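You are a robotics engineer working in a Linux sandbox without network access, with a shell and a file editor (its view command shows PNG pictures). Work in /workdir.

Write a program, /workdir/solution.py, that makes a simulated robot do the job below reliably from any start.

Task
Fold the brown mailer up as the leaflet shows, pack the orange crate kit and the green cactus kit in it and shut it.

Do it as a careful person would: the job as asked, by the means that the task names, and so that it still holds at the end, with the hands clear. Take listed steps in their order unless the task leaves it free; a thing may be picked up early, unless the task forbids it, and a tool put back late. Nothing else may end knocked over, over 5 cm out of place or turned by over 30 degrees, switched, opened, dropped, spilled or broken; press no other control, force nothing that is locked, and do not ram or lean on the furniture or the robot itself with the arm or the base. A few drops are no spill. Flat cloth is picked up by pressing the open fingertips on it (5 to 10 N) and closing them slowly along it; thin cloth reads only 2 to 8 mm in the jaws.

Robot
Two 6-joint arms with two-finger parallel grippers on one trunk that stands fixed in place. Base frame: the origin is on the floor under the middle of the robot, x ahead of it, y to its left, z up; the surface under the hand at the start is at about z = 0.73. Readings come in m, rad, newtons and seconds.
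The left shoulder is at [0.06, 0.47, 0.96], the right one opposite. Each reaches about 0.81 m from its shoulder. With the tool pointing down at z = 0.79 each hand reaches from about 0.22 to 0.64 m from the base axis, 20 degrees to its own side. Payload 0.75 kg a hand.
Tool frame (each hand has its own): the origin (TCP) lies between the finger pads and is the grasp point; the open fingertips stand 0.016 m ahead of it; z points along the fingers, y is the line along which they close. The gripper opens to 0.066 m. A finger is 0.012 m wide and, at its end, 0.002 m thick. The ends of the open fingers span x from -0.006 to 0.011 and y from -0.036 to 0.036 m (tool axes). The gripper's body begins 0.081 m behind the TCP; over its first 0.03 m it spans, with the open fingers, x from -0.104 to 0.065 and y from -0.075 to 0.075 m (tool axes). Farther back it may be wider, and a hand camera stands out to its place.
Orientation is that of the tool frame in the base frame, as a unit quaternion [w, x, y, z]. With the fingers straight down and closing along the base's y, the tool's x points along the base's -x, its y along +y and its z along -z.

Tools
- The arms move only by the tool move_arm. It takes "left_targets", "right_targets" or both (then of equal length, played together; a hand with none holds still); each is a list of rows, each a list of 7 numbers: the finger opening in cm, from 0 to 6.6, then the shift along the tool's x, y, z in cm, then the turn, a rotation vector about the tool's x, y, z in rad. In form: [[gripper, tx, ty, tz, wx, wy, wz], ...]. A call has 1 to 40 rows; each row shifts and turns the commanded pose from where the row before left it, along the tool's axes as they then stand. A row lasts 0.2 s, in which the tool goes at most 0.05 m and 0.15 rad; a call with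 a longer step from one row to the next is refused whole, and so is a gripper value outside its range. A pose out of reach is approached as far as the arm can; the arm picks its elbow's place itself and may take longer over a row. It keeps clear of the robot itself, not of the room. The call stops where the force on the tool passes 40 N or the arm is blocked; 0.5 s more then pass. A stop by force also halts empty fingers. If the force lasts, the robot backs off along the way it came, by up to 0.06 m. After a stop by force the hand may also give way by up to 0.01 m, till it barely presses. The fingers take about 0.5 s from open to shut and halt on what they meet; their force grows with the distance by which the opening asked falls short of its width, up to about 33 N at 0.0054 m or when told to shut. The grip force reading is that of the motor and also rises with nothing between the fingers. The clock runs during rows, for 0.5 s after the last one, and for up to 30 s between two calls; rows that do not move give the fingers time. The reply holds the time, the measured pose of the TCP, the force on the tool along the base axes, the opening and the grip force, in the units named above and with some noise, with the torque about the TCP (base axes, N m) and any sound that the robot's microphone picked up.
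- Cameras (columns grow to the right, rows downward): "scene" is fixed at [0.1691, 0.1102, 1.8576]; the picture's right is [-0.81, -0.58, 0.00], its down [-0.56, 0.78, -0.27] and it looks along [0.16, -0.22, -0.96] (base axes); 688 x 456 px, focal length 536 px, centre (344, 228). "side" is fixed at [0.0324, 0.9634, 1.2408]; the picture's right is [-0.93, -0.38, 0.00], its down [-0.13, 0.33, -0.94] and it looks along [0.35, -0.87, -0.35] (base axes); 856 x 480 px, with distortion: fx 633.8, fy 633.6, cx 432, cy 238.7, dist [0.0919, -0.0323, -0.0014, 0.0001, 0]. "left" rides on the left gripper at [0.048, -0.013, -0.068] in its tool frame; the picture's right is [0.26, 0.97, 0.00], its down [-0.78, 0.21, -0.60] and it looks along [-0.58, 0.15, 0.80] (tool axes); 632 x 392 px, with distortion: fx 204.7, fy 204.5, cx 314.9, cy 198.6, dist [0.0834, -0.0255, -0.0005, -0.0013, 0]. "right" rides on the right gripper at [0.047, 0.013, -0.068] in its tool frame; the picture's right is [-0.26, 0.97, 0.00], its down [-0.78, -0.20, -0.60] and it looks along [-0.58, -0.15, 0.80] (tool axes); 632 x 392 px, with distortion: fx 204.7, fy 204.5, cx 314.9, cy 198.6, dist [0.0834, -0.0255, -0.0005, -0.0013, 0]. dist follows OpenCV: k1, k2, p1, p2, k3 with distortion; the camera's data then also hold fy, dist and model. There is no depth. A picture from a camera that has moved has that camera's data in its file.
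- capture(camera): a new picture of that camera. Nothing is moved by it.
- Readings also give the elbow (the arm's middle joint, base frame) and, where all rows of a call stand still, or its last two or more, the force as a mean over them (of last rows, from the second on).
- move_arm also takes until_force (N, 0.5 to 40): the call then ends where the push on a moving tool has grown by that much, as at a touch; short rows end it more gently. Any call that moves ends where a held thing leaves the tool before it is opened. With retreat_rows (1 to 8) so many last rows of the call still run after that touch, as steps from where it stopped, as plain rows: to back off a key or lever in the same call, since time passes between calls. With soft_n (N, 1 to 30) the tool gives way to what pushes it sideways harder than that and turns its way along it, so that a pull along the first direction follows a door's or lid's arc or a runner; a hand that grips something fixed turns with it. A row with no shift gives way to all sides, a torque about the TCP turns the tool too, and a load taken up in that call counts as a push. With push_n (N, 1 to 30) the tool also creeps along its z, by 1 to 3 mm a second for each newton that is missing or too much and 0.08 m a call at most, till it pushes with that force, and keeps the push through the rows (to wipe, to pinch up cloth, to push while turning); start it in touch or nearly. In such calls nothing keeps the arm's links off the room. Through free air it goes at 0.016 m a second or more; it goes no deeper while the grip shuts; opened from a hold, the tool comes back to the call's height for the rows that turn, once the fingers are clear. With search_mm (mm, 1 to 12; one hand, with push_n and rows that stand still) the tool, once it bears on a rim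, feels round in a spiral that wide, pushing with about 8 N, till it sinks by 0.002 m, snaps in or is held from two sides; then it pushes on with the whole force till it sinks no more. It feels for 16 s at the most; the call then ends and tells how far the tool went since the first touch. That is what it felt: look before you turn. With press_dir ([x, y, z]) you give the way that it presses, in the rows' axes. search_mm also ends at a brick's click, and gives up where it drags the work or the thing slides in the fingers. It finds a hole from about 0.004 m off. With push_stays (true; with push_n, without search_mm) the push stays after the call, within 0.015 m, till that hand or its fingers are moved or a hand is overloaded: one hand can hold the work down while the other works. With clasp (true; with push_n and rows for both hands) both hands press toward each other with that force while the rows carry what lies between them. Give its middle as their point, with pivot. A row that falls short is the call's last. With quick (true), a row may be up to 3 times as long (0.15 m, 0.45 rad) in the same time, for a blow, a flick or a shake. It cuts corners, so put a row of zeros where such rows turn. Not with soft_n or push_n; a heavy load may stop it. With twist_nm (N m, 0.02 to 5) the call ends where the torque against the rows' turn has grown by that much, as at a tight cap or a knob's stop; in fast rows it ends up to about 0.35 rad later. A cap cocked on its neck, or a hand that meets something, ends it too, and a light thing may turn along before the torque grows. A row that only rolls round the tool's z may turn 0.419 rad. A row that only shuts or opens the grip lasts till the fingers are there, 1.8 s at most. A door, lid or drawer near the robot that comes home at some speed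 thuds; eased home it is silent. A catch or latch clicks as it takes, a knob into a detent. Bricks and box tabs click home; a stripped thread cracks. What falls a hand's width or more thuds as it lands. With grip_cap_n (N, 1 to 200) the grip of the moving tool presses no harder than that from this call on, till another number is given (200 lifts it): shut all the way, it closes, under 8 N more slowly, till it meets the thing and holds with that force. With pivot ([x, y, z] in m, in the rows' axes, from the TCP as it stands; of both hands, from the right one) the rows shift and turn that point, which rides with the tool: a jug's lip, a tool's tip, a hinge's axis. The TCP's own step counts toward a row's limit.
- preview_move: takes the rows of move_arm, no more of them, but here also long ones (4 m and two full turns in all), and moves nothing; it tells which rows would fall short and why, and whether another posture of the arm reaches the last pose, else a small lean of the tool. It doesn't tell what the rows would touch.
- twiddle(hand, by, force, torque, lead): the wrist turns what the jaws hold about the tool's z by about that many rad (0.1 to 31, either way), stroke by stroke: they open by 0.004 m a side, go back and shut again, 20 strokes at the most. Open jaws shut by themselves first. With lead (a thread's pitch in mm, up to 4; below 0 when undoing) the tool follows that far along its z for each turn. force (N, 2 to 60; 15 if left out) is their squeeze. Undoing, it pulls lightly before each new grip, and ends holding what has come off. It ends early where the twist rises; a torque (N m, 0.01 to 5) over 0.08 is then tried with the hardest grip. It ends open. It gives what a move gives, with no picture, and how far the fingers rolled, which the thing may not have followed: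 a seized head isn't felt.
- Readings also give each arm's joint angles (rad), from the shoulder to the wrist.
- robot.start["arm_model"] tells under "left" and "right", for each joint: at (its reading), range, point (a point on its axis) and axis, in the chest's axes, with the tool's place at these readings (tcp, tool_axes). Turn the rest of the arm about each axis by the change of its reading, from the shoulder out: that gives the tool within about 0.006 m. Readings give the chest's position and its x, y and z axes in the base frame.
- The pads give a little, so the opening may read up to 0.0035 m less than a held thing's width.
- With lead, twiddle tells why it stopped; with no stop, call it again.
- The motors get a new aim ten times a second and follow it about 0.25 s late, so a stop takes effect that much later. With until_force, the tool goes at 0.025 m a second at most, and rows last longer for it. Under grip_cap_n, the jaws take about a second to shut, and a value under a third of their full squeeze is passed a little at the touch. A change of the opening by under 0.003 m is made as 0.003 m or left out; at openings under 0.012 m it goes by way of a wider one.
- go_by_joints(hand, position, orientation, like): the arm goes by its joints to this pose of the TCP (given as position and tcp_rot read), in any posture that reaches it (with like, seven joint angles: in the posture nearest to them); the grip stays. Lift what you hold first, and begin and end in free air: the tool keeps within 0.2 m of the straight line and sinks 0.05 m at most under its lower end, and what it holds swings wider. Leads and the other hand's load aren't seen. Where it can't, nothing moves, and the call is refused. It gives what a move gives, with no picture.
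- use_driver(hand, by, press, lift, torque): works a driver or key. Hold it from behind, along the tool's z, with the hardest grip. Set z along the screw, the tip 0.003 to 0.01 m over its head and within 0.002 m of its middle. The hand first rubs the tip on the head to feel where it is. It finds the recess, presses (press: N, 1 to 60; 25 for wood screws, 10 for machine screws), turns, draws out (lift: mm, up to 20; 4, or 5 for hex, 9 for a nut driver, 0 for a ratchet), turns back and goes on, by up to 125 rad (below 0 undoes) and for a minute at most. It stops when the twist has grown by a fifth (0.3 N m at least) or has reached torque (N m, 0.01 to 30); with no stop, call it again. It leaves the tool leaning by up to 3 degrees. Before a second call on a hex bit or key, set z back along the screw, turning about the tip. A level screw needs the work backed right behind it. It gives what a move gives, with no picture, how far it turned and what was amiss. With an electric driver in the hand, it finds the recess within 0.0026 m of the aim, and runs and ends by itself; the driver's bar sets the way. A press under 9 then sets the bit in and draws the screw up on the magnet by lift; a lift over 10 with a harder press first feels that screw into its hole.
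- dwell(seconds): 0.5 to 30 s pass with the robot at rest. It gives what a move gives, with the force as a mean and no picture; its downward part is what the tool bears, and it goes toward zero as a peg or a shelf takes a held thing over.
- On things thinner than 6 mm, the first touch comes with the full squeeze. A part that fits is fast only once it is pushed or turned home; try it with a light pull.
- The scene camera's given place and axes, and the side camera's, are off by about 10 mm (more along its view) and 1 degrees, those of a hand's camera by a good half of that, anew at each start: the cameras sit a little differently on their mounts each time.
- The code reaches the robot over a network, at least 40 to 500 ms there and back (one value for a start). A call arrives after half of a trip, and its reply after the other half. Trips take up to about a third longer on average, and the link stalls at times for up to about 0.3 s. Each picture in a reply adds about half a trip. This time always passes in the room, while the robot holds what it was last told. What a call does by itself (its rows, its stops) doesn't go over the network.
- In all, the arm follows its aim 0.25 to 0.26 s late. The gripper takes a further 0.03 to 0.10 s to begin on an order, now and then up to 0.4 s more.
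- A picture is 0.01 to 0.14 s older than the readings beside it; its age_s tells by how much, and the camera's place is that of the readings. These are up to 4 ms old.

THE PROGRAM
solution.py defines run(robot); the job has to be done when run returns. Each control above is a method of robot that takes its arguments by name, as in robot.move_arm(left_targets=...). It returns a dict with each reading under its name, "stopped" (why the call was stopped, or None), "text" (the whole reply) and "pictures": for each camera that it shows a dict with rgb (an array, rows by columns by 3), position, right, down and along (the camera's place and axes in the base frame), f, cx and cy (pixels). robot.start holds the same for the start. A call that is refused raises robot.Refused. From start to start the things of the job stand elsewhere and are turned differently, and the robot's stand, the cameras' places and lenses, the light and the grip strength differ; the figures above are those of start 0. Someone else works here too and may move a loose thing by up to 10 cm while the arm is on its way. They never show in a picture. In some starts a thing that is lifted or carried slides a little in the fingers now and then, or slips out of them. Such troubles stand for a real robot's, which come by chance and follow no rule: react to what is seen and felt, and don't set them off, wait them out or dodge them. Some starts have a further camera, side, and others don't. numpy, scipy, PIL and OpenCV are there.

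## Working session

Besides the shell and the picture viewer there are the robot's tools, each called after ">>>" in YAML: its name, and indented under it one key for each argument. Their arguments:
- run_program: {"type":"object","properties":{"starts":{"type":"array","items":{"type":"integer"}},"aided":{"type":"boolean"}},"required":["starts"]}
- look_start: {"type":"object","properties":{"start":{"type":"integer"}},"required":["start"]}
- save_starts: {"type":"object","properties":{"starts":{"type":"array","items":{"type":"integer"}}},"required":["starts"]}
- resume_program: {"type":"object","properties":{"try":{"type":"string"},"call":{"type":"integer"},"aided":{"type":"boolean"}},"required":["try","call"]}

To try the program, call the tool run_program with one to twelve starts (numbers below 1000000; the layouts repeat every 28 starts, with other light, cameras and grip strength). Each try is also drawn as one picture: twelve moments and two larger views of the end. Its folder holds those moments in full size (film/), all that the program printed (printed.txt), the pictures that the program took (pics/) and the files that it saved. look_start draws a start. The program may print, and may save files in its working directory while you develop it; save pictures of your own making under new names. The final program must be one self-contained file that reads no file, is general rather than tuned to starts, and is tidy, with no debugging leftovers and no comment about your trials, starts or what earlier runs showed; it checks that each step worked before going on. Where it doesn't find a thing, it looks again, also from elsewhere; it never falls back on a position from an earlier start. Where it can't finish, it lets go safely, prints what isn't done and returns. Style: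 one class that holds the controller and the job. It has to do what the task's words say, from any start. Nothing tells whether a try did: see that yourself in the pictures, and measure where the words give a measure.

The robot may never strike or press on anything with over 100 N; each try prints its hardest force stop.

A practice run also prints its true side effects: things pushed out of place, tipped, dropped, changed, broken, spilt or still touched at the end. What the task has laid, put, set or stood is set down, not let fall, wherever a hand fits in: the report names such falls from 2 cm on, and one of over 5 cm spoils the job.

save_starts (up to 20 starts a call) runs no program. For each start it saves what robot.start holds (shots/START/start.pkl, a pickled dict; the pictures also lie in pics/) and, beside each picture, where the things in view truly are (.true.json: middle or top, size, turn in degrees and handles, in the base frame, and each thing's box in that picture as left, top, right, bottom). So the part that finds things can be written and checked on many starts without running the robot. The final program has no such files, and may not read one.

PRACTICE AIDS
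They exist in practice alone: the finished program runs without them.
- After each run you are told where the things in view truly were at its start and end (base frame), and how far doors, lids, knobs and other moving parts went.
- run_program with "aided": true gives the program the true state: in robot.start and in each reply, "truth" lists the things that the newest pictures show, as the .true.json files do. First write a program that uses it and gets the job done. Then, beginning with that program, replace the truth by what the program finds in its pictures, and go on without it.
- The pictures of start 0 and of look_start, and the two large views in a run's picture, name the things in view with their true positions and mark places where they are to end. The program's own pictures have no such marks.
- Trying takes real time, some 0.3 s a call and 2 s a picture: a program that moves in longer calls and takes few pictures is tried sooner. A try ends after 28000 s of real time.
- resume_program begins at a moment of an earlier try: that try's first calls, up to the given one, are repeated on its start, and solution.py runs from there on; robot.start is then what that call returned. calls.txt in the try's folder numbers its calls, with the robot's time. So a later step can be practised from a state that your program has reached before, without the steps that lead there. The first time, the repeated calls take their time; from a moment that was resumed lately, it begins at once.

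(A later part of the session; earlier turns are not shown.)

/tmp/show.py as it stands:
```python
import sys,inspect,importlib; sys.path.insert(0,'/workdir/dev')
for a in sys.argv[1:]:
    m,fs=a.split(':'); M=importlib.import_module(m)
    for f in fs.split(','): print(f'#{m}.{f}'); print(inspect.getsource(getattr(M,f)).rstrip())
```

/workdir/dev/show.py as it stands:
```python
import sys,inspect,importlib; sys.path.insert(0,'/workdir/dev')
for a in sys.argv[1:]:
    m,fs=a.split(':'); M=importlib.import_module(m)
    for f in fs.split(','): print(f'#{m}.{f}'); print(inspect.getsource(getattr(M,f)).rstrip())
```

```bash
cd /workdir && python3 dev/show.py exp5:start,lift_lid,sweeper exp2:pinch_wing exp6:lever,lever_front,back,front,hold2 exp9:ear2 exp15:pinchpose,ears2 exp17:rise exp18:okey,jaw,nip,holdback,unwing exp19:free exp20:tipkey,raise_side,roll2 exp7:chain exp21:tamp exp35:pack exp1:calibrate; sed -n 20,34p dev/exp3.py; grep -n "VIEWS" -A8 dev/exp1.py | head -20
```

```text
#exp5.start
def start(d,x=.338,y=-.045):
    d.fly(left=d.spot('left',(100,0,100)),right=d.spot('right',(170,0,100)))
    d.hold('left',d.spot('left',(20,45,3),185,68,80)); d.q('held')
    d.drag('left',np.r_[x-d.state[-3],y-d.state[-2],0]); d.q('dragged'); d.lift('left',by=25)
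#exp5.lift_lid
def lift_lid(d,top=98):
    d.hold('left',d.spot('left',(40,170,3),150,57,60))
    d.fly(gap=OPEN,right=d.spot('right',(135,120,70),180,79,90)); relook(d,'right'); d.sync(True)
    d.pry('right','left',d.swinger('right','wing',183,90),55.5,80); d.q('released'); d.fold['right wing']=36
    wk=pinch_wing(d,6)
    d.lift('left',by=30); d.hold('left',d.spot('left',(55,-20,3),175,58,0))
    def at(a):
        p=d.on('right','wing',(76.5+22,180,1.5),{'back':a,'wing':90}); return d.spot('right',p,90,84-.62*a,0),0
    steps(d,[at(a) for a in np.linspace(0,top,11)[1:]],10); d.dwell(4); steps(d,[at(a) for a in np.linspace(top,45,6)[1:]],5)
    d.move(right=(at(45)[0],.03),rest=2); d.fold.update({'back':42,'right wing':52})
    d.move(right=[(at(45)[0]@pose(mm(0,0,-60)),.05)]); d.q('left it'); d.pic('right'); d.sync()
    d.drag('left',np.r_[.378-d.state[-3],-.05-d.state[-2],0]); d.q('dragged'); d.sync(); d.lift('left',by=40); d.mark('lid')
#exp5.sweeper
def sweeper(d,h,name,place,roll,reach,depth=12):
    def at(a,gap=OPEN,slope=79,off=0,depth=depth):
        key=d.swinger(h,name,place,roll,slope)
        if a>=slope: return key(reach-depth,a-np.degrees(off/(reach-depth)),gap=gap)
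        T,g,f=key(reach,a,gap=gap); ac=T[:3,1]*np.sign(T[2,1]); T=shifted(T,T[:3,2]*depth/1000-ac*off/1000)
        low=TABLE+.001-(T[:3,3]-ac*gap/2)[2]
        return shifted(T,[0,0,max(low,0)]),g,f
    return at
#exp2.pinch_wing
def pinch_wing(d,lean,y=180):
    key=d.swinger('right','wing',y+3,90); pitch0=d.fold.get('back',0)+d.fold.get('lid',0)
    def wk(back,pitch,gap=0,depth=22):
        return d.spot('right',d.on('right','wing',(76.5+depth,y,1.5),{'back':back,'lid':pitch-back,'wing':90}),90,90-(pitch-pitch0)-lean,0),gap
    d.move(speed=.15,right=[key(75,45,15),key(72,8),key(45,15)]); d.q('under')
    d.fold['right wing']=90; b=d.fold.get('back',0)
    d.move(speed=.08,right=[key(45,a,gap=g) for a,g in((35,.06),(55,.05),(70,.04))]+[wk(b,pitch0,.02,30),wk(b,pitch0,.012),wk(b,pitch0,0)],rest=4)
    d.q(f"pinched g{d.readings['right_finger_gap']*1000:.1f} f{d.readings['right_grasp_force']}")
    return wk
#exp6.lever
def lever(d,h,name,place,roll,reach,tops=(26,36,36),grip=15,down=19):
    _,point,axis,_=PANELS[own('right',name)]; out=np.array([-axis[1],axis[0],0]); O=d.toward(h,out)
    az=np.degrees(np.arctan2(-out[1],-out[0]))
    key=lambda r,z,sl:d.swinger(h,name,place,roll,sl)(r,0,z)[0]
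    F=[0,0,-down]; G=lambda:f"g{d.readings[h+'_finger_gap']*1000:.1f} f{d.readings[h+'_grasp_force']} "+d.err(h)
    d.fly(gap=OPEN,**{h:key(reach+9,20,81)}); d.move(speed=.04,**{h:[key(reach+9,-1.5,81),key(reach-9,-1.5,81)]}); d.q('edge '+G())
    pad=d.tip(h); o=pad[:3,3]+pad[:3,1]*np.sign(pad[:3,1]@O)*.033; o[2]=TABLE
    def at(a,gap=.065):
        R=d.spot(h,(0,0,0),az,87.4+a,roll)[:3,:3]; ac=R[:,1]*np.sign(R[:,1]@O)
        return pose(o-ac*.033 if a<0 else o-O*.0655+[0,0,.003]+ac*gap/2,R)
    d.move(**{h:[(at(-5),OPEN,np.multiply(F,.5)),(at(-2),OPEN,F),(at(0),OPEN,F)]})
    for top in tops:
        d.move(grip=9,**{h:(at(0),.044,F)}); d.q("squeezed "+G()); g=d.readings[h+'_finger_gap']
        d.move(grip=grip,spin=.5,rest=2,**{h:[(at(a,g),.044,F) for a in np.linspace(1.5,top,7)]}); d.q(f"a{top} "+G())
        d.move(spin=.6,**{h:[(at(top-14,g),.044,F),(at(top-20),OPEN,F),(at(0),OPEN,F)]}); d.q('opened '+G())
    d.move(grip=200,speed=.1,**{h:[at(0),shifted(at(0),O*.008+[0,0,.05])]}); d.q('left it')
#exp6.lever_front
def lever_front(d):
    d.fly(gap=OPEN,left=d.spot('left',(170,-20,110),180,80,0),right=[d.spot('right',(130,0,130),180,85,0),d.spot('right',(60,-80,80),90,85,-90)])
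    d.sync(); d.pic('right'); lever(d,'right','front',45,-90,63.5); d.fold['front']=28; d.fly(right=d.spot('right',(110,-70,100),90,85,-90)); d.pic('right'); need(d,'front',12); d.mark('pried')
#exp6.back
def back(d,top=165):
    d.sync(); d.readfold('back'); b=d.fold['back']
    def at(a,x=48,off=3):
        r,az,sl,roll=[np.interp(a,PUSH[:,0],c) for c in PUSH.T[1:]]
        push=np.interp(a,[b,90,115,130],[0,2,2.5,5])
        return d.spot('right',d.on('right','back',(x,56.5+r,-off),{'back':a,'lid':0}),az,sl,roll),0,push*d.toward('right',turn(0,a)[:,2])
    d.fly(gap=0,right=[d.spot('right',(150,0,120),190,60,60),d.spot('right',(170,80,110),190,30,40),at(b-10,160)[0]])
    d.fly(gap=0,left=d.spot('left',(30,-35,80),90,65,-90)); d.hold('left',d.spot('left',(0,-40,3),90,56,-90),20); d.pic('left'); d.pic('right')
    d.move(speed=.1,right=[at(b-10)[0]]); d.fold.update(back=0)
    steps(d,[at(a) for a in np.linspace(b,top,14)],14); d.dwell(8); d.q('top '+d.err('left'))
    steps(d,[at(a)[0] for a in np.linspace(top,66,8)[1:]],8,speed=.1); d.move(right=at(66,160)[0])
    d.fold.update({'back':77,'lid':-10}); d.q('out'); d.pic('left'); d.pic('right'); d.lift('left',by=70); need(d,'back',70); d.mark('back')
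#exp6.front
def front(d,top=155):
    d.sync(); d.readfold('back','lid','front'); f=d.fold['front']
    d.fly(left=d.spot('left',(55,-95,80),90,79,-90),right=[d.spot('right',(180,40,110),190,40,50),d.spot('right',(100,20,90),180,55,80)])
    d.hold('right',d.spot('right',(70,24,3),178,56,83),22)
    at=sweeper(d,'left','front',55,-90,63.5,14)
    d.move(speed=.1,left=[at(f,off=9,depth=-25),at(f,off=9)]); d.fold['front']=0
    def push(a):
        T,g,_=at(a,gap=np.interp(a,[40,90],[OPEN,.025])); return T,g,d.toward('left',np.interp(a,[f,35,90,150],[0,3,3,3])*turn(0,-a)[:,2]+[0,np.interp(a,[f,35,70],[1.5,2,0]),0])
    steps(d,[push(a) for a in np.linspace(f,top,16)],4,hand='left'); d.dwell(8); d.q('top')
    d.move(speed=.1,left=[at(a,.025) for a in np.linspace(top,68,6)[1:]]+[at(68,.025,depth=-25)]); d.fold['front']=77
    d.fly(left=d.spot('left',(130,-70,130),90,79,-90)); d.lift('right',by=75); d.pic('left'); d.pic('right'); d.pic('scene'); d.q(); need(d,'front',65); d.mark('front')
#exp6.hold2
def hold2(d,h,frame,gap=.04,force=18):
    d.fly(gap=gap,**{h:shifted(frame,mm(0,0,25))}); d.move(speed=.06,**{h:[frame,(frame,gap,[0,0,-force])]})
#exp9.ear2
def ear2(d,h,name,top=140):
    s=1 if name=='back ear' else -1; d.sync(); wall=name.split()[0]; d.readfold(wall); b=d.fold[wall]
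    def at(a,r=40,out=0,z=0):
        p=d.on(h,name,(85+r,s*(56.5+36),-3),{name:a,wall:np.interp(a,[0,40],[b,85])})
        return shifted(d.spot(h,p,180+s*np.interp(a,[0,90,150],[8,-5,-8]),31,25),d.toward(h,mm(out,0,z)))
    d.fly(gap=0,**{h:[at(-28,38,55,25),at(-28,38)]}); d.fold[own(h,name)]=-90
    steps(d,[at(a) for a in np.linspace(-10,top,12)],6,hand=h)
    d.move(speed=.06,**{h:[at(a) for a in np.linspace(top,60,5)[1:]]}); d.move(**{h:at(60,40,70,25)}); d.fold[own(h,name)]=75; d.q('done'); need(d,own(h,name),50)
#exp15.pinchpose
def pinchpose(d,h,p,pitch=10): return d.spot(h,p,180,90,-90)@pose(rotation=turn(1,pitch))
#exp15.ears2
def ears2(d,h,holder=(5,-10,180,72,180),top=158):
    o=HANDS[h=='left']; d.sync(); d.readfold('back','lid','front')
    d.fly(**{h:[d.spot(h,(160,0,110),180,60,60),d.spot(h,(190,30,85),180,31,25)],o:[d.spot(o,(150,0,120),180,60,90),d.spot(o,(holder[0]+20,holder[1],120),*holder[2:])]})
    hold2(d,o,d.spot(o,(*holder[:2],3),*holder[2:]),gap=.026)
    exp9.ear2(d,h,'back ear',top); exp9.ear2(d,h,'front ear',top); d.lift(o,by=95); d.pic(h); d.pic(o); d.mark(h+'ears')
#exp17.rise
def rise(d,h,wall,leave,top=95,F=3):
    d.sync(); ear=wall+' ear'; d.readfold(wall,own(h,ear)); b0=d.fold[wall]; S=1 if wall=='back' else -1
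    def at(b,z=0,x=0):
        pitch=b-68 if S>0 else 98-b
        return pinchpose(d,h,d.on(h,ear,(85+38,S*(56.5+35),1.5),{wall:b,ear:90})+[x,0,z]+[0,-.18*z,0],pitch)
    d.fly(gap=.056,**{h:[at(b0,40,3),at(b0,0,3)]}); d.move(**{h:(at(b0),.012)}); d.grip(h,0); d.q('pinched '+G(d,h)+d.err(h))
    d.move(speed=.05,spin=.4,rest=1,**{h:[(at(a),0,[0,0,-F*j/3]) for j,a in enumerate(np.linspace(b0,top,4))]}); d.q('pulled '+d.err(h))
    d.move(speed=.02,spin=.2,**{h:at(leave)}); d.grip(h,.04); d.q('left '+d.err(h))
    d.move(speed=.1,**{h:at(leave,40)})
#exp18.okey
def okey(d,h,phi,sl,over,push=0):
    R=np.array([88,1.5])+63*e2(phi)+1.5*e2(phi-90); B=R-over*e2(max(sl,phi)); B[1]=max(B[1],1.5)
    return jaw(d,h,B,sl,57,push*e2(phi+90))
#exp18.jaw
def jaw(d,h,B,sl,g,F=(0,0)):
    m=np.add(B,g/2*e2(sl+90)); y=np.interp(sl,[58,85],[-16,-9])
    return d.spot(h,(m[0],y,m[1]),180,sl,90)@pose(rotation=turn(1,np.interp(sl,[50,80],[-5,-21]))),g/1000,d.toward(h,[F[0],0,F[1]])
#exp18.nip
def nip(d,h,name,point,heading,change={},up=1,back=0):
    """tool in the plane of a panel, pointing along heading (flat blank), pads on its faces"""
    z=np.r_[e2(heading),0]; y=np.array([0,0,up]); M=np.diag([SIDE[h],1,1])
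    F=panel_frames(d.fold|{own(h,k):a for k,a in change.items()})[own(h,name)]
    return d.mailer()@F@pose(M@(mm(*point,1.5)-z*back/1000),M@np.c_[np.cross(y,z),y,z]@np.diag([1,SIDE[h],1]))
#exp18.holdback
def holdback(d,h,F=10,top=93):
    d.lift(h,by=100)
    d.fly(gap=.04,**{h:[d.spot(h,(70,-40,140),180,85,150),d.spot(h,(90,-40,140),180,90,0),pinchpose(d,h,(85,-20,115))]})
    d.sync(); ear='back ear'; d.readfold('back',own(h,ear)); b0=d.fold['back']
    def at(b,z=0,x=0): return pinchpose(d,h,d.on(h,ear,(85+38,56.5+30,1.5),{'back':b,ear:90})+[x,0,z]+[0,-.18*z,0],b-70)
    d.fly(gap=.056,**{h:[at(b0,45,3),at(b0,0,3)]}); d.move(**{h:(at(b0),.012)}); d.grip(h,0); d.q('pinched '+G(d,h)+d.err(h))
    d.move(speed=.05,spin=.4,rest=1,**{h:[(at(a),0,[0,0,-F*j/3]) for j,a in enumerate(np.linspace(b0,top,4))]}); d.q('pulled '+d.err(h)); d.mark('held')
#exp18.unwing
def unwing(d,h):
    T=d.goal[h][0]; d.fly(**{h:[shifted(T,d.toward(h,mm(70,0,10))),d.spot(h,(190,20,170),180,70,45)]})
    d.sync(); d.readfold('back','lid',own(h,'wing')); w=d.fold[own(h,'wing')]
    at=lambda a,back=0:nip(d,h,'wing',(112,186),242,{'wing':a},back=back)
    d.fly(gap=.04,**{h:[at(w,50),at(w)]}); d.grip(h,0); d.q('pinched '+G(d,h)+d.err(h))
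    steps(d,[at(a) for a in np.linspace(w,-38,8)],4,hand=h); steps(d,[at(a) for a in(-20,-5)],4,hand=h); d.grip(h,.04); d.q('let go')
    d.fly(**{h:[at(-5,50),d.spot(h,(190,20,170),180,70,45)]}); d.readfold(own(h,'wing'),'lid'); d.sync()
    T=okey(d,h,22,44,10)[0]; d.fly(gap=.057,**{h:[shifted(T,d.toward(h,mm(70,0,30))),shifted(T,d.toward(h,mm(25,0,0)))]}); d.mark('unwinged')
#exp19.free
def free(d):
    d.move(left=d.goal['left'][0]); d.grip('left',.035); d.q('let go')
    d.move(speed=.1,**{h:d.goal[h][0]@pose(mm(0,0,-65)) for h in HANDS}); d.sync()
    d.fly(gap=.04,right=d.spot('right',(150,-10,130),180,80,120),left=[d.spot('left',(120,-40,140),180,90,0),d.spot('left',(170,-20,130),180,85,90)]); d.q('free'); d.readfold()
#exp20.tipkey
def tipkey(d,h,phi,t,i,s,F=(0,0)):
    p=chain(phi,t,i,s)+2*e2(phi+t+i-90)
    return d.spot(h,(p[0],0,max(p[1],3)),180,45,90),0,d.toward(h,[F[0],0,F[1]])
#exp20.raise_side
def raise_side(d,h,holder):
    o=HANDS[h=='left']; d.sync()
    for n in('top','inner','outer'): d.fold[own(h,n)]=0
    d.fly(gap=OPEN,**{h:d.spot(h,(190,0,120),180,80,90),o:[d.spot(o,(120,0,130),180,60,90),d.spot(o,(holder[0]+5,holder[1],110),*holder[2:])]})
    hold2(d,o,d.spot(o,(*holder[:2],3),*holder[2:]),gap=.026); d.sync()
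    d.pry(h,o,d.swinger(h,'inner',0,90),62,42,8); d.q('released'); k=lambda *a:tipkey(d,h,*a)
    T=k(0,0,10,50)[0]
    d.fly(gap=0,**{h:[d.spot(h,(250,0,45),180,55,90),shifted(T,d.toward(h,mm(30,0,-4)))]})
    steps(d,[shifted(T,d.toward(h,mm(0,0,-4))),k(6,5,20,42),k(20,8,30,38),k(40,8,30,38),k(60,8,28,38),k(80,8,28,38)],3,hand=h,tag='up')
    d.move(speed=.12,**{h:[k(60,5,20,38),k(40,0,15,38),k(30,0,10,42)]}); d.q('raised'); d.mark(h+'raised')
#exp20.roll2
def roll2(d,h,rock=False):
    d.sync(); d.readfold(own(h,'top'),own(h,'outer')); p0=d.fold[own(h,'outer')]; d.fold[own(h,'top')]=0; k=lambda *a:okey(d,h,*a)
    T=k(p0,44,6)[0]
    d.fly(gap=.057,**{h:[shifted(T,d.toward(h,mm(85,0,10))),shifted(T,d.toward(h,mm(60,0,3)))]}); d.move(speed=.08,**{h:shifted(T,d.toward(h,mm(12,0,-3)))}); d.q('near')
    steps(d,[k(p0,44,6),k(p0+10,44,8,1),k(40,44,10,1.5),k(55,46,12,1.5),k(70,50,13,1.5),k(82,54,14,2),k(91,57,16,2.5)],4,hand=h,tag='up'); d.mark(h+'up')
    J=lambda z,sl,g,Fz=0,Fx=-1:jaw(d,h,(89.5,z),sl,g,(Fx,Fz))
    steps(d,[J(43,64,50,-1.5),J(38,70,44,-2),J(33,76,36,-2),J(30,82,27,-2),J(28,87,20,-2,0),J(28,90,15,-2,0)],2,hand=h,tag='in',speed=.04); d.mark(h+'in')
    T=J(28,90,10)[0]; d.heard=''
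    for n in range(3):
        d.move(**{h:(T,.015,[0,0,-3])}); d.grip(h,0); fine(d,h,'shut')
        if n: 
            for a in (8,0): d.move(rest=1,**{h:(T@pose(rotation=turn(0,a*SIDE[h])),0,[0,0,-8])}); fine(d,h,f'rock{a}')
        d.move(**{h:T}); d.grip(h,.025); fine(d,h,'opened')
        if 'click' in d.heard: break
    d.mark(h+'latched')
#exp7.chain
def chain(phi,t,i,s):
    return np.array([88,1.5])+63*e2(phi)+7*e2(phi+t)+s*e2(phi+t+i)+1.5*e2(phi+t+i-90)
#exp21.tamp
def tamp(d,h):
    d.sync(); T=d.goal[h][0]
    d.move(speed=.1,**{h:shifted(T,mm(0,0,55))}); d.grip(h,0); fine(d,h,'above')
    k=lambda z,F=0:(d.spot(h,(84.5,-5,z),180,88,0+90),0,[0,0,-F])
    d.fly(**{h:k(80)[0]})
    for F in (0,4,8,14,20):
        d.move(speed=.04,rest=2,**{h:k(66,F)}); fine(d,h,f'F{F} '+d.err(h))
        if 'click' in d.heard: break
    d.move(speed=.1,**{h:k(90)}); fine(d,h,'up'); d.mark('tamped')
#exp35.pack
def pack(d,h,kit,x,slope=77,roll=180,y=-3):
    c,yaw,width=kit; M=d.mailer(); hold=inv(M)@d.spot(h,(0,y,7),90,slope,roll)
    put=M@pose(mm(x,5,3))@hold
    q=lambda T:inverse(inv(d.shoulder[h])@T)
    get=min((pose([*c[:2],TABLE],turn(2,yaw+a))@hold for a in(-90,90)),key=lambda T:abs(q(T)[5]-q(put)[5]))
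    up=lambda T,z:shifted(T,mm(0,0,z))
    d.fly(gap=OPEN,**{h:[up(get,110),up(get,35)]}); d.move(speed=.08,rest=1,**{h:get}); g=d.grip(h,0,12); d.q(f'gripped {g} '+d.err(h))
    d.move(**{h:up(get,110)}); d.sync(); put=d.mailer()@pose(mm(x,5,3))@hold
    d.fly(**{h:[shifted(put@pose(mm(0,0,-90)),d.toward(h,mm(150,-40,0))),shifted(put@pose(mm(0,0,-85)),d.toward(h,mm(0,-15,0)))]}); d.move(speed=.08,rest=2,**{h:[put@pose(mm(0,0,-55)),up(put,-1)]}); d.q('down '+d.err(h))
    d.grip(h,width+.006); d.move(speed=.1,**{h:[put@pose(mm(0,0,-50)),shifted(put@pose(mm(0,0,-85)),d.toward(h,mm(0,-20,0)))]}); d.fly(**{h:shifted(put@pose(mm(0,0,-95)),d.toward(h,mm(150,-40,0)))}); d.q('packed')
#exp1.calibrate
def calibrate(d):
    sc=d.capture('scene'); s,*g=d.find_blank(sc,True); d.state[-3:]=g; d.doubt(.03,5); d.measure_flat(sc)
    pics=[]
    for v in VIEWS:
        d.fly(gap=OPEN,**{h:d.spot(h,*v) for h in HANDS}); d.move(rest=1,**{h:d.goal[h][0] for h in HANDS})
        for h in HANDS: pics.append(d.capture(h))
    for rnd in range(2):
        d.spread=np.diag(SPREAD**2); d.doubt(.03,5)
        for h in HANDS: d.measure_fingers([p for p in pics if p['camera']==h])
        d.measure_flat(sc); L=[]
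        for i,p in enumerate(pics):
            g=d.find_blank(p,False)[1:] if i<2 and rnd==0 else None
            L.append(d.measure_flat(p,g))
        d.p('calib',np.array(L)*100,d.state[-3:]*1000)
def pry_front(d):
    d.fly(gap=OPEN,left=[d.spot('left',(130,-40,100),180,85,0),d.spot('left',(130,-70,90),90,79,-90)],right=[d.spot('right',(130,30,170),180,80,100),d.spot('right',(60,0,90),190,60,180)])
    d.hold('right',d.spot('right',(4,8,3),186,52,183))
    d.fly(gap=OPEN,left=d.spot('left',(55,-90,60),90,79,-90)); d.sync(); d.pic('left')
    d.pry('left','right',d.swinger('left','front',42,-90),63.5,80); d.q('released'); d.fold['front']=36; d.pic('left')
    d.fly(left=d.spot('left',(100,-90,90),90,79,-90)); d.lift('right',by=50); d.mark('pried')
PUSH=np.array([(42,104,189,14,24),(60,90,196,16,22),(80,72,201,22,24),(100,60,202,23,24),(120,55,205,28,24),(140,52,206,33,27),(170,50,207,39,28)],float)
def back(d,top=168):
    d.sync(); d.readfold('back'); b=d.fold['back']
    def at(a,x=48,off=3):
        r,az,sl,roll=[np.interp(a,PUSH[:,0],c) for c in PUSH.T[1:]]
        push=np.interp(a,[b,90,115,130],[0,2,2.5,5])
        return d.spot('right',d.on('right','back',(x,56.5+r,-off),{'back':a,'lid':0}),az,sl,roll),0,push*d.toward('right',turn(0,a)[:,2])
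    d.fly(gap=0,right=[d.spot('right',(120,0,120),190,60,120),d.spot('right',(170,80,110),190,30,40),at(b-10,160)[0]])
    d.fly(gap=0,left=d.spot('left',(30,-35,80),90,65,-90)); d.hold('left',d.spot('left',(0,-30,3),90,58,-90),18); d.pic('left'); d.pic('right')
2:VIEWS=[((120,0,170),180,90,45),((150,40,60),180,90,0),((130,90,70),180,85,-55),((110,30,75),205,58,50),((140,30,60),180,85,130),((120,30,85),95,62,40)]
3-def calibrate(d):
4-    sc=d.capture('scene'); s,*g=d.find_blank(sc,True); d.state[-3:]=g; d.doubt(.03,5); d.measure_flat(sc)
5-    pics=[]
6:    for v in VIEWS:
7-        d.fly(gap=OPEN,**{h:d.spot(h,*v) for h in HANDS}); d.move(rest=1,**{h:d.goal[h][0] for h in HANDS})
8-        for h in HANDS: pics.append(d.capture(h))
9-    for rnd in range(2):
10-        d.spread=np.diag(SPREAD**2); d.doubt(.03,5)
11-        for h in HANDS: d.measure_fingers([p for p in pics if p['camera']==h])
12-        d.measure_flat(sc); L=[]
13-        for i,p in enumerate(pics):
14-            g=d.find_blank(p,False)[1:] if i<2 and rnd==0 else None
```

```bash
cd /workdir && cat dev/dbg.py src/n_seeing.py src/c_vision.py
```

```text
import pickle,os,glob,time
from core import *
import core
np.set_printoptions(precision=1,suppress=True,linewidth=170)
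class Spy:
    def __init__(s,robot,dev): s._r=robot; s._d=dev; s.start=robot.start; s.Refused=robot.Refused
    def __getattr__(s,n):
        f=getattr(s._r,n)
        def g(**k):
            r=f(**k); s._d.spy(n,k,r); return r
        return g
def start_no(): return int(os.getcwd().split('start')[-1].split('_')[0])
class Dev(Packer):
    def __init__(s,robot):
        s.out=open('log.txt','w'); s.truth={}; s.seen={}; s.log=[]; s.pics={}; s.ncall=0; s.tagname=''
        s.spy('start',{},robot.start); Packer.__init__(s,Spy(robot,s))
    def p(s,*a): print(*a,file=s.out,flush=True)
    def spy(s,n,k,r):
        if n!='start': s.ncall+=1
        if 'truth' in r:
            s.seen={t['name'].replace('brown mailer ',''):t for t in r['truth']}; s.truth.update(s.seen)
        if r.get('stopped'): s.p('   STOPPED',r['stopped'][:110])
        for l in r.get('text','').split('\n'):
            if any(w in l for w in('sound','heard','short','click','reach')): s.p('   TEXT',l[:200])
        if n=='capture':
            c=k['camera']; p=r['pictures'][c]; name=f'{len(s.pics):02d}{s.tagname}_{c}'
            s.pics[name]=dict(p,truth=r.get('truth'),alltruth=dict(s.truth),joints={h:s.joints[h].copy() for h in HANDS},state=s.state.copy(),spread=s.spread.copy(),fold=dict(s.fold),tcp={h:s.read_tcp(h) for h in HANDS},gaps={h:s.readings[h+'_finger_gap'] for h in HANDS},shoulder=s.shoulder)
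            cv2.imwrite(f'p_{name}.png',p['rgb'][:,:,::-1])
        else: s.log.append({a:b for a,b in r.items() if a not in('pictures','text','arm_model')})
    def pic(s,c,tag=''):
        s.tagname=tag; p=s.robot.capture(camera=c)['pictures'][c]; s.tagname=''; return p
    def save(s): pickle.dump((s.log,s.pics),open('log.pkl','wb'))
    def angles(s):
        return ' '.join(f"{''.join(w[0] for w in n.split()) if ' ' in n else n}={t['now']:.0f}" for n,t in sorted(s.seen.items()) if 'now' in t and abs(t['now'])>.5)
    def true_box(s):
        t=s.truth['brown mailer']; return pose([*t['centre'][:2],.73],turn(2,t['yaw']))
    def q(s,tag=''):
        m=s.truth.get('brown mailer',{}); s.p(f"{s.ncall} {s.readings['clock']:.0f}s",tag,'|',*m.get('centre',[]),m.get('yaw'),m.get('tilt'),s.angles())
    def err(s,h):
        T=s.tip(h);G=s.goal[h][0]; return f"{h[0]} e{(T-G)[:3,3]*1000} r{np.degrees(rotvec(T[:3,:3]@G[:3,:3].T))} F{np.array(s.readings[h+'_ft_force'])}"
    SKIP=('robot','out','log','pics','readings','truth','seen')
    def mark(s,name):
        pickle.dump({k:v for k,v in s.__dict__.items() if k not in s.SKIP}|{'truth':s.truth},open(f'ck_{name}.pkl','wb')); s.p(f'CHECKPOINT {name} call {s.ncall} clock {s.readings["clock"]}')
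    def load(s,run,name):
        f=glob.glob(f'/workdir/runs/{run}*/ck_{name}.pkl'); assert len(f)==1,f
        t=s.truth; s.__dict__.update(pickle.load(open(f[0],'rb'))); s.truth.update(t); s.note(s.readings)
def lean(az,el,roll=0):
    """tool pointing toward azimuth az, el below level; roll 0: hand camera underneath/behind, rail level"""
    return turn(2,az)@turn(1,90+el)@turn(2,roll)
def _probe(s,tag): s.q(tag); s.p('     ',s.err('left'),'|',s.err('right'))
Dev.probe=_probe
def _dwell(s,t): s.note(s.robot.dwell(seconds=t))
Dev.dwell=_dwell
def _sync(s,reset=False):
    """stand-in for a look: moves the estimate by what the box has truly moved"""
    m=s.truth['brown mailer']; t=np.array([*m['centre'][:2],rad(m['yaw'])])
    if reset: s.gauge=s.state[-3:]-t; s.gauge[2]=0
    else: s.state[-3:]=t+s.gauge
Dev.sync=_sync
LONG={'front':'front wall','back':'back wall','lid':'lid','tuck':'tuck flap'}
for h in HANDS: LONG.update({f'{h} outer':f'{h} outer wall',f'{h} top':f'{h} wall top',f'{h} inner':f'{h} inner wall',f'{h} wing':f'{h} lid wing',f'{h} front ear':f'{h} front ear',f'{h} back ear':f'{h} back ear'})
def _readfold(s,*names):
    for n in names or LONG:
        if LONG[n] in s.truth: s.fold[n]=s.truth[LONG[n]]['now']
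Dev.readfold=_readfold
_move=Packer.move
def _strict(s,*a,**k):
    ok=_move(s,*a,**k)
    if not ok and getattr(s,'strict',True): s.q('ABORT'); raise RuntimeError('move')
    return ok
Dev.move=_strict
class Seeing:
    def capture(self, camera):
        """A picture, with what is needed to place its camera."""
        picture = dict(self.robot.capture(camera=camera)["pictures"][camera], camera=camera)
        picture["given"] = given_pose(picture)
        if camera in HANDS:
            picture["joints"] = self.joints[camera]
            picture["given"] = inv(self.read_tcp(camera) @ pose(FINGERTIP)) @ picture["given"]
        picture["seen"] = features(picture["rgb"])
        return picture

    def camera_pose(self, picture, state=None):
        state = self.state if state is None else state
        camera = picture["camera"]
        if camera in HANDS:
            return self.tip(camera, picture["joints"], state) @ nudge(state[PART[camera]][12:]) @ picture["given"]
        return picture["given"] @ nudge(state[PART[camera]])

    def mailer(self, state=None):
        x, y, yaw = (self.state if state is None else state)[PART["mailer"]]
        return pose([x, y, TABLE], rot([0, 0, yaw]))

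    def derivative(self, function, *parts):
        base = function(self.state)
        jacobian = np.zeros((len(base), len(self.state)))
        for part in parts:
            for i in range(PART[part].start, PART[part].stop):
                jacobian[:, i] = (function(self.state + 1e-5 * np.eye(len(self.state))[i]) - base) / 1e-5
        return jacobian

    def correct(self, jacobian, miss, noise):
        """A Kalman step."""
        gain = self.spread @ jacobian.T @ inv(jacobian @ self.spread @ jacobian.T + noise)
        self.state = self.state + gain @ miss
        self.spread = self.spread - gain @ jacobian @ self.spread
        self.spread = (self.spread + self.spread.T) / 2

    def doubt(self, shift, degrees):
        """The mailer may have moved by about so much."""
        part = PART["mailer"]
        self.spread[part, part] += np.diag([shift, shift, rad(degrees)]) ** 2

    def find_blank(self, picture, anywhere):
        """Searches a picture for the flat blank and, if it shows, takes it to be there."""
        x, y, yaw = self.state[PART["mailer"]]
        if anywhere:
            yaws, centre, reach = rad(np.arange(-180, 180, 3)), (0.4, -0.05), 0.4
        else:
            yaws, centre, reach = yaw + rad(np.arange(-9, 10, 1.5)), (x, y), 0.07
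        return search_blank(picture, picture["seen"], self.camera_pose(picture), yaws, centre, reach)

    def measure_flat(self, picture, guess=None):
        """Learns from the panels that lie flat in a picture. Returns how well they matched."""
        def blank(state):
            return inv(self.camera_pose(picture, state)) @ self.mailer(state)

        def deviation(state):
            change = inv(expected) @ blank(state)
            return np.r_[change[:3, 3], rotvec(change[:3, :3])]

        expected = blank(self.state)
        jacobian = self.derivative(deviation, picture["camera"], "mailer")
        floor = np.diag(mm(0.4, 0.4, 0.4, 1.5, 1.5, 1.5) ** 2)
        spread = jacobian @ self.spread @ jacobian.T + floor
        start = np.zeros(6)
        if guess is not None:
            start = deviation(np.r_[self.state[:-3], guess])
        seen, usable = self.flat_only(picture, expected)
        rough = np.sqrt(spread[0, 0] + spread[1, 1]) > 0.003
        scales = (6, 6, 4, 4, 3, 3, 2, 2, 1.4, 1, 1) if rough else (3, 2, 2, 1.4, 1, 1)
        move, information, likeness = fit_blank(picture, seen, expected @ nudge(start), spread, usable, scales)
        if likeness > 0.3:
            noise = inv(information + 1e-3 * inv(spread))
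            change = nudge(start) @ nudge(move)
            miss = np.r_[change[:3, 3], rotvec(change[:3, :3])] + noise @ inv(spread) @ move
            self.correct(jacobian, miss, noise + floor)
        return likeness

    def flat_only(self, picture, blank):
        """The picture without the raised panels, and the part of the template that still holds."""
        frames = panel_frames(self.fold)
        raised = [name for name, frame in frames.items() if not np.allclose(frame, np.eye(4))]
        seen = picture["seen"].copy()
        hidden = np.zeros(seen.shape[:2], np.uint8)
        for name in raised:
            outline = corners(name)
            outline = np.vstack([np.linspace(a, b, 6) for a, b in zip(outline, np.roll(outline, -1, 0))])
            at = pixels(picture, apply(blank @ frames[name], outline))
            cv2.fillPoly(hidden, [np.clip(at, -3000, 3000).astype(np.int32)], 1)
        margin = 15 if picture["camera"] in HANDS else 7
        seen[..., 2] *= 1 - cv2.dilate(hidden, np.ones((margin, margin), np.uint8))
        return seen, cv2.dilate(painted([PANELS[name][3] for name in raised]), np.ones((7, 7))) == 0

    def measure_fingers(self, pictures):
        """Learns the camera's mount from where the open fingertips show in its pictures."""
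        picture, hand = pictures[0], pictures[0]["camera"]

        def tips(state):
            return inv(nudge(state[PART[hand]][12:]) @ picture["given"])

        def expected(state):
            return pixels(picture, apply(tips(state), TIP_CORNERS)).ravel()

        bright = np.max([p["rgb"][..., 0] for p in pictures], 0).astype(np.float32)
        miss = find_tip_corners(picture, bright, tips(self.state)).ravel() - expected(self.state)
        jacobian, noise = self.derivative(expected, hand), 0.8 ** 2 * np.eye(8)
        if miss @ inv(jacobian @ self.spread @ jacobian.T + noise) @ miss < 60:
            self.correct(jacobian, miss, noise)
        return miss
# What the pictures have to tell: each arm's joint offsets, stand and camera mount,
# the fixed cameras' mounts, and the mailer's x, y and yaw. With their spread at the start.
PART = {"left": slice(0, 18), "right": slice(18, 36), "scene": slice(36, 42), "side": slice(42, 48),
        "mailer": slice(48, 51)}
ARM_SPREAD = [12, 6, 6, 40, 35, 40, 5, 5, 3, 4, 4, 1, 3.5, 3.5, 6, 7, 8, 5]
SPREAD = np.array(2 * ARM_SPREAD + 2 * [10, 10, 20, 15, 15, 15] + [1, 1, 1]) / 1000


def given_pose(picture):
    u, _, v = np.linalg.svd(np.array([picture["right"], picture["down"], picture["along"]]).T)
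    return pose(picture["position"], u @ v)


def pixels(picture, points):
    """Where points, given in the camera's frame, show in its picture."""
    depth = np.maximum(points[..., 2], 1e-4)
    x, y = points[..., 0] / depth, points[..., 1] / depth
    if "dist" in picture:
        k1, k2, p1, p2, k3 = picture["dist"]
        r = np.minimum(x * x + y * y, 3.6)
        scale = 1 + r * (k1 + r * (k2 + r * k3))
        x, y = x * scale + 2 * p1 * x * y + p2 * (r + 2 * x * x), y * scale + p1 * (r + 2 * y * y) + 2 * p2 * x * y
    return np.stack([picture["cx"] - 0.5 + picture["f"] * x,
                     picture["cy"] - 0.5 + picture.get("fy", picture["f"]) * y], -1)


def sample(image, at):
    return cv2.remap(image, at.astype(np.float32), None, cv2.INTER_LINEAR, borderValue=0)


def features(rgb):
    """Pinkness, log brightness, and whether a pixel has the colour of card or wood."""
    red, green, blue = cv2.split(np.log(blur(rgb.astype(np.float32), 0.7) + 4))
    pink = red - green - 0.42 * (green - blue)
    warm = blur(red - blue, 1.5)
    brown = ((warm > 0.13) & (warm < 0.8) & (np.abs(blur(pink, 1.5)) < 0.12)).astype(np.uint8)
    square = np.ones((5, 5), np.uint8)
    brown = cv2.erode(cv2.morphologyEx(brown, cv2.MORPH_CLOSE, square), square)
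    return np.dstack([pink, green, brown.astype(np.float32)])


def band(image, valid, sigma):
    """Detail of about this size, from the valid cells only."""
    fine, coarse = (blur(image * valid, s) / (blur(valid, s) + 1e-3) for s in (sigma, 3.5 * sigma))
    return fine - coarse


def search_blank(picture, seen, camera, yaws, centre, reach):
    """Best match of the flat blank on the table within reach of a place: its score, x, y and yaw."""
    step, half = 2 * CELL, 100
    span = np.arange(-half - int(reach / step), half + int(reach / step) + 1) * step
    table = np.dstack(np.meshgrid(centre[0] + span, centre[1] + span, TABLE + CARD))
    points = apply(inv(camera), table)
    top = sample(seen, pixels(picture, points))
    valid = ((top[..., 2] > 0.99) & (points[..., 2] > 0.02)).astype(np.float32)
    layers = []
    for channel, sigma, floor in ((0, 1.5, 0.003), (1, 1.0, 0.01)):
        detail = band(top[..., channel], valid, sigma) * valid
        layers.append(detail / np.sqrt(blur(detail ** 2, 8) / (blur(valid, 8) + 1e-3) + floor ** 2))
    models = [band(t, np.ones_like(t), s) for t, s in zip(TEMPLATE, (3, 2))]
    models[1] = np.clip(models[1], -0.04, 0.04)
    local = np.dstack(np.meshgrid(*2 * [np.arange(-half, half + 1) * step]))
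    best = (-np.inf,)
    for yaw in yaws:
        cells = ((local @ rot([0, 0, yaw])[:2, :2] - GRID[0, 0, :2]) / CELL).astype(np.float32)
        score = 0
        for layer, model in zip(layers, models):
            turned = sample(model, cells)
            score = score + cv2.matchTemplate(layer, turned / norm(turned), cv2.TM_CCORR)
        _, peak, _, (column, row) = cv2.minMaxLoc(score)
        best = max(best, (peak, centre[0] + span[column + half], centre[1] + span[row + half], yaw))
    return best


def fit_blank(picture, seen, start, spread, usable, scales):
    """Aligns the template with a picture, from the blank's pose `start` in the camera's frame.

    Returns the small move (in the blank's frame) that fits best, how well the picture tells it,
    and how alike the two then are.
    """
    prior, move = inv(spread), np.zeros(6)
    for sigma in scales:
        blank = start @ nudge(move)
        points = apply(blank, GRID)
        top = sample(seen, pixels(picture, points))
        valid = ((top[..., 2] > 0.99) & (points[..., 2] > 0.02) & usable).astype(np.float32)
        eye = inv(blank)[:3, 3]
        rays = GRID - eye
        distance = norm(rays, axis=-1)
        coarseness = distance / picture["f"] * np.sqrt(distance / max(eye[2], 0.01)) / CELL
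        weight = valid * blur(valid, sigma) ** 2 / (1 + (coarseness / sigma) ** 2)
        information, pull, likeness = np.zeros((6, 6)), np.zeros(6), 0
        for channel, least_gain, least_slope in ((0, 0.012, 0.016), (1, 0.5, 0.0016)):
            found, model = band(top[..., channel], valid, sigma), band(TEMPLATE[channel], valid, sigma)
            dy, dx = np.gradient(model, CELL)
            edge = (weight > 0.02) & (np.hypot(dx, dy) > least_slope / sigma / CELL)
            if edge.sum() < 50:
                continue
            w, found, model, ray = weight[edge], found[edge], model[edge], rays[edge]
            gain = max(w @ (found * model) / (w @ model ** 2), least_gain)
            likeness += w @ (found * model) / np.sqrt((w @ model ** 2) * (w @ found ** 2)) / 2
            slope = gain * np.c_[dx[edge], dy[edge], -(dx[edge] * ray[:, 0] + dy[edge] * ray[:, 1]) / ray[:, 2]]
            jacobian = np.c_[slope, np.cross(GRID[edge], slope)]
            miss = found - gain * model
            noise = 2.25 * (w @ miss ** 2) / w.sum()
            w = w / (noise + miss ** 2) / (8 * sigma ** 2)
            information += jacobian.T @ (jacobian * w[:, None])
            pull -= jacobian.T @ (w * miss)
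        move += np.linalg.solve(information + prior, pull - prior @ move)
    return move, information, likeness


TIP_CORNERS = np.array([[x, y * OPEN / 2, 0] for y in (-1, 1) for x in (-0.0048, 0.0048)])


def find_tip_corners(picture, bright, tips):
    """Pixels of the open fingertips' corners; `tips` is their expected pose in the camera's frame."""
    found, zoom, half = [], 4, 45
    for corner in TIP_CORNERS:
        at = pixels(picture, apply(tips, corner * [0, 1, 1] + mm((0, 0, 0), (1, 0, 0), (0, 0, 1))))
        span = np.arange(-half * zoom, half * zoom) / zoom
        window = np.dstack(np.meshgrid(at[0, 0] + span, at[0, 1] + span)).astype(np.float32)
        patch = sample(bright, window)
        dark = (patch < np.mean(np.percentile(patch, [8, 75]))).astype(np.uint8)
        _, labels, sizes, _ = cv2.connectedComponentsWithStats(dark)
        finger = window[labels == 1 + np.argmax(sizes[1:, cv2.CC_STAT_AREA])]
        across, along = ((finger - at[0]) @ inv(at[1:] - at[0])).T
        found.append(finger[np.argmax(along + 0.6 * np.sign(corner[0]) * across)])
    return np.array(found)
```

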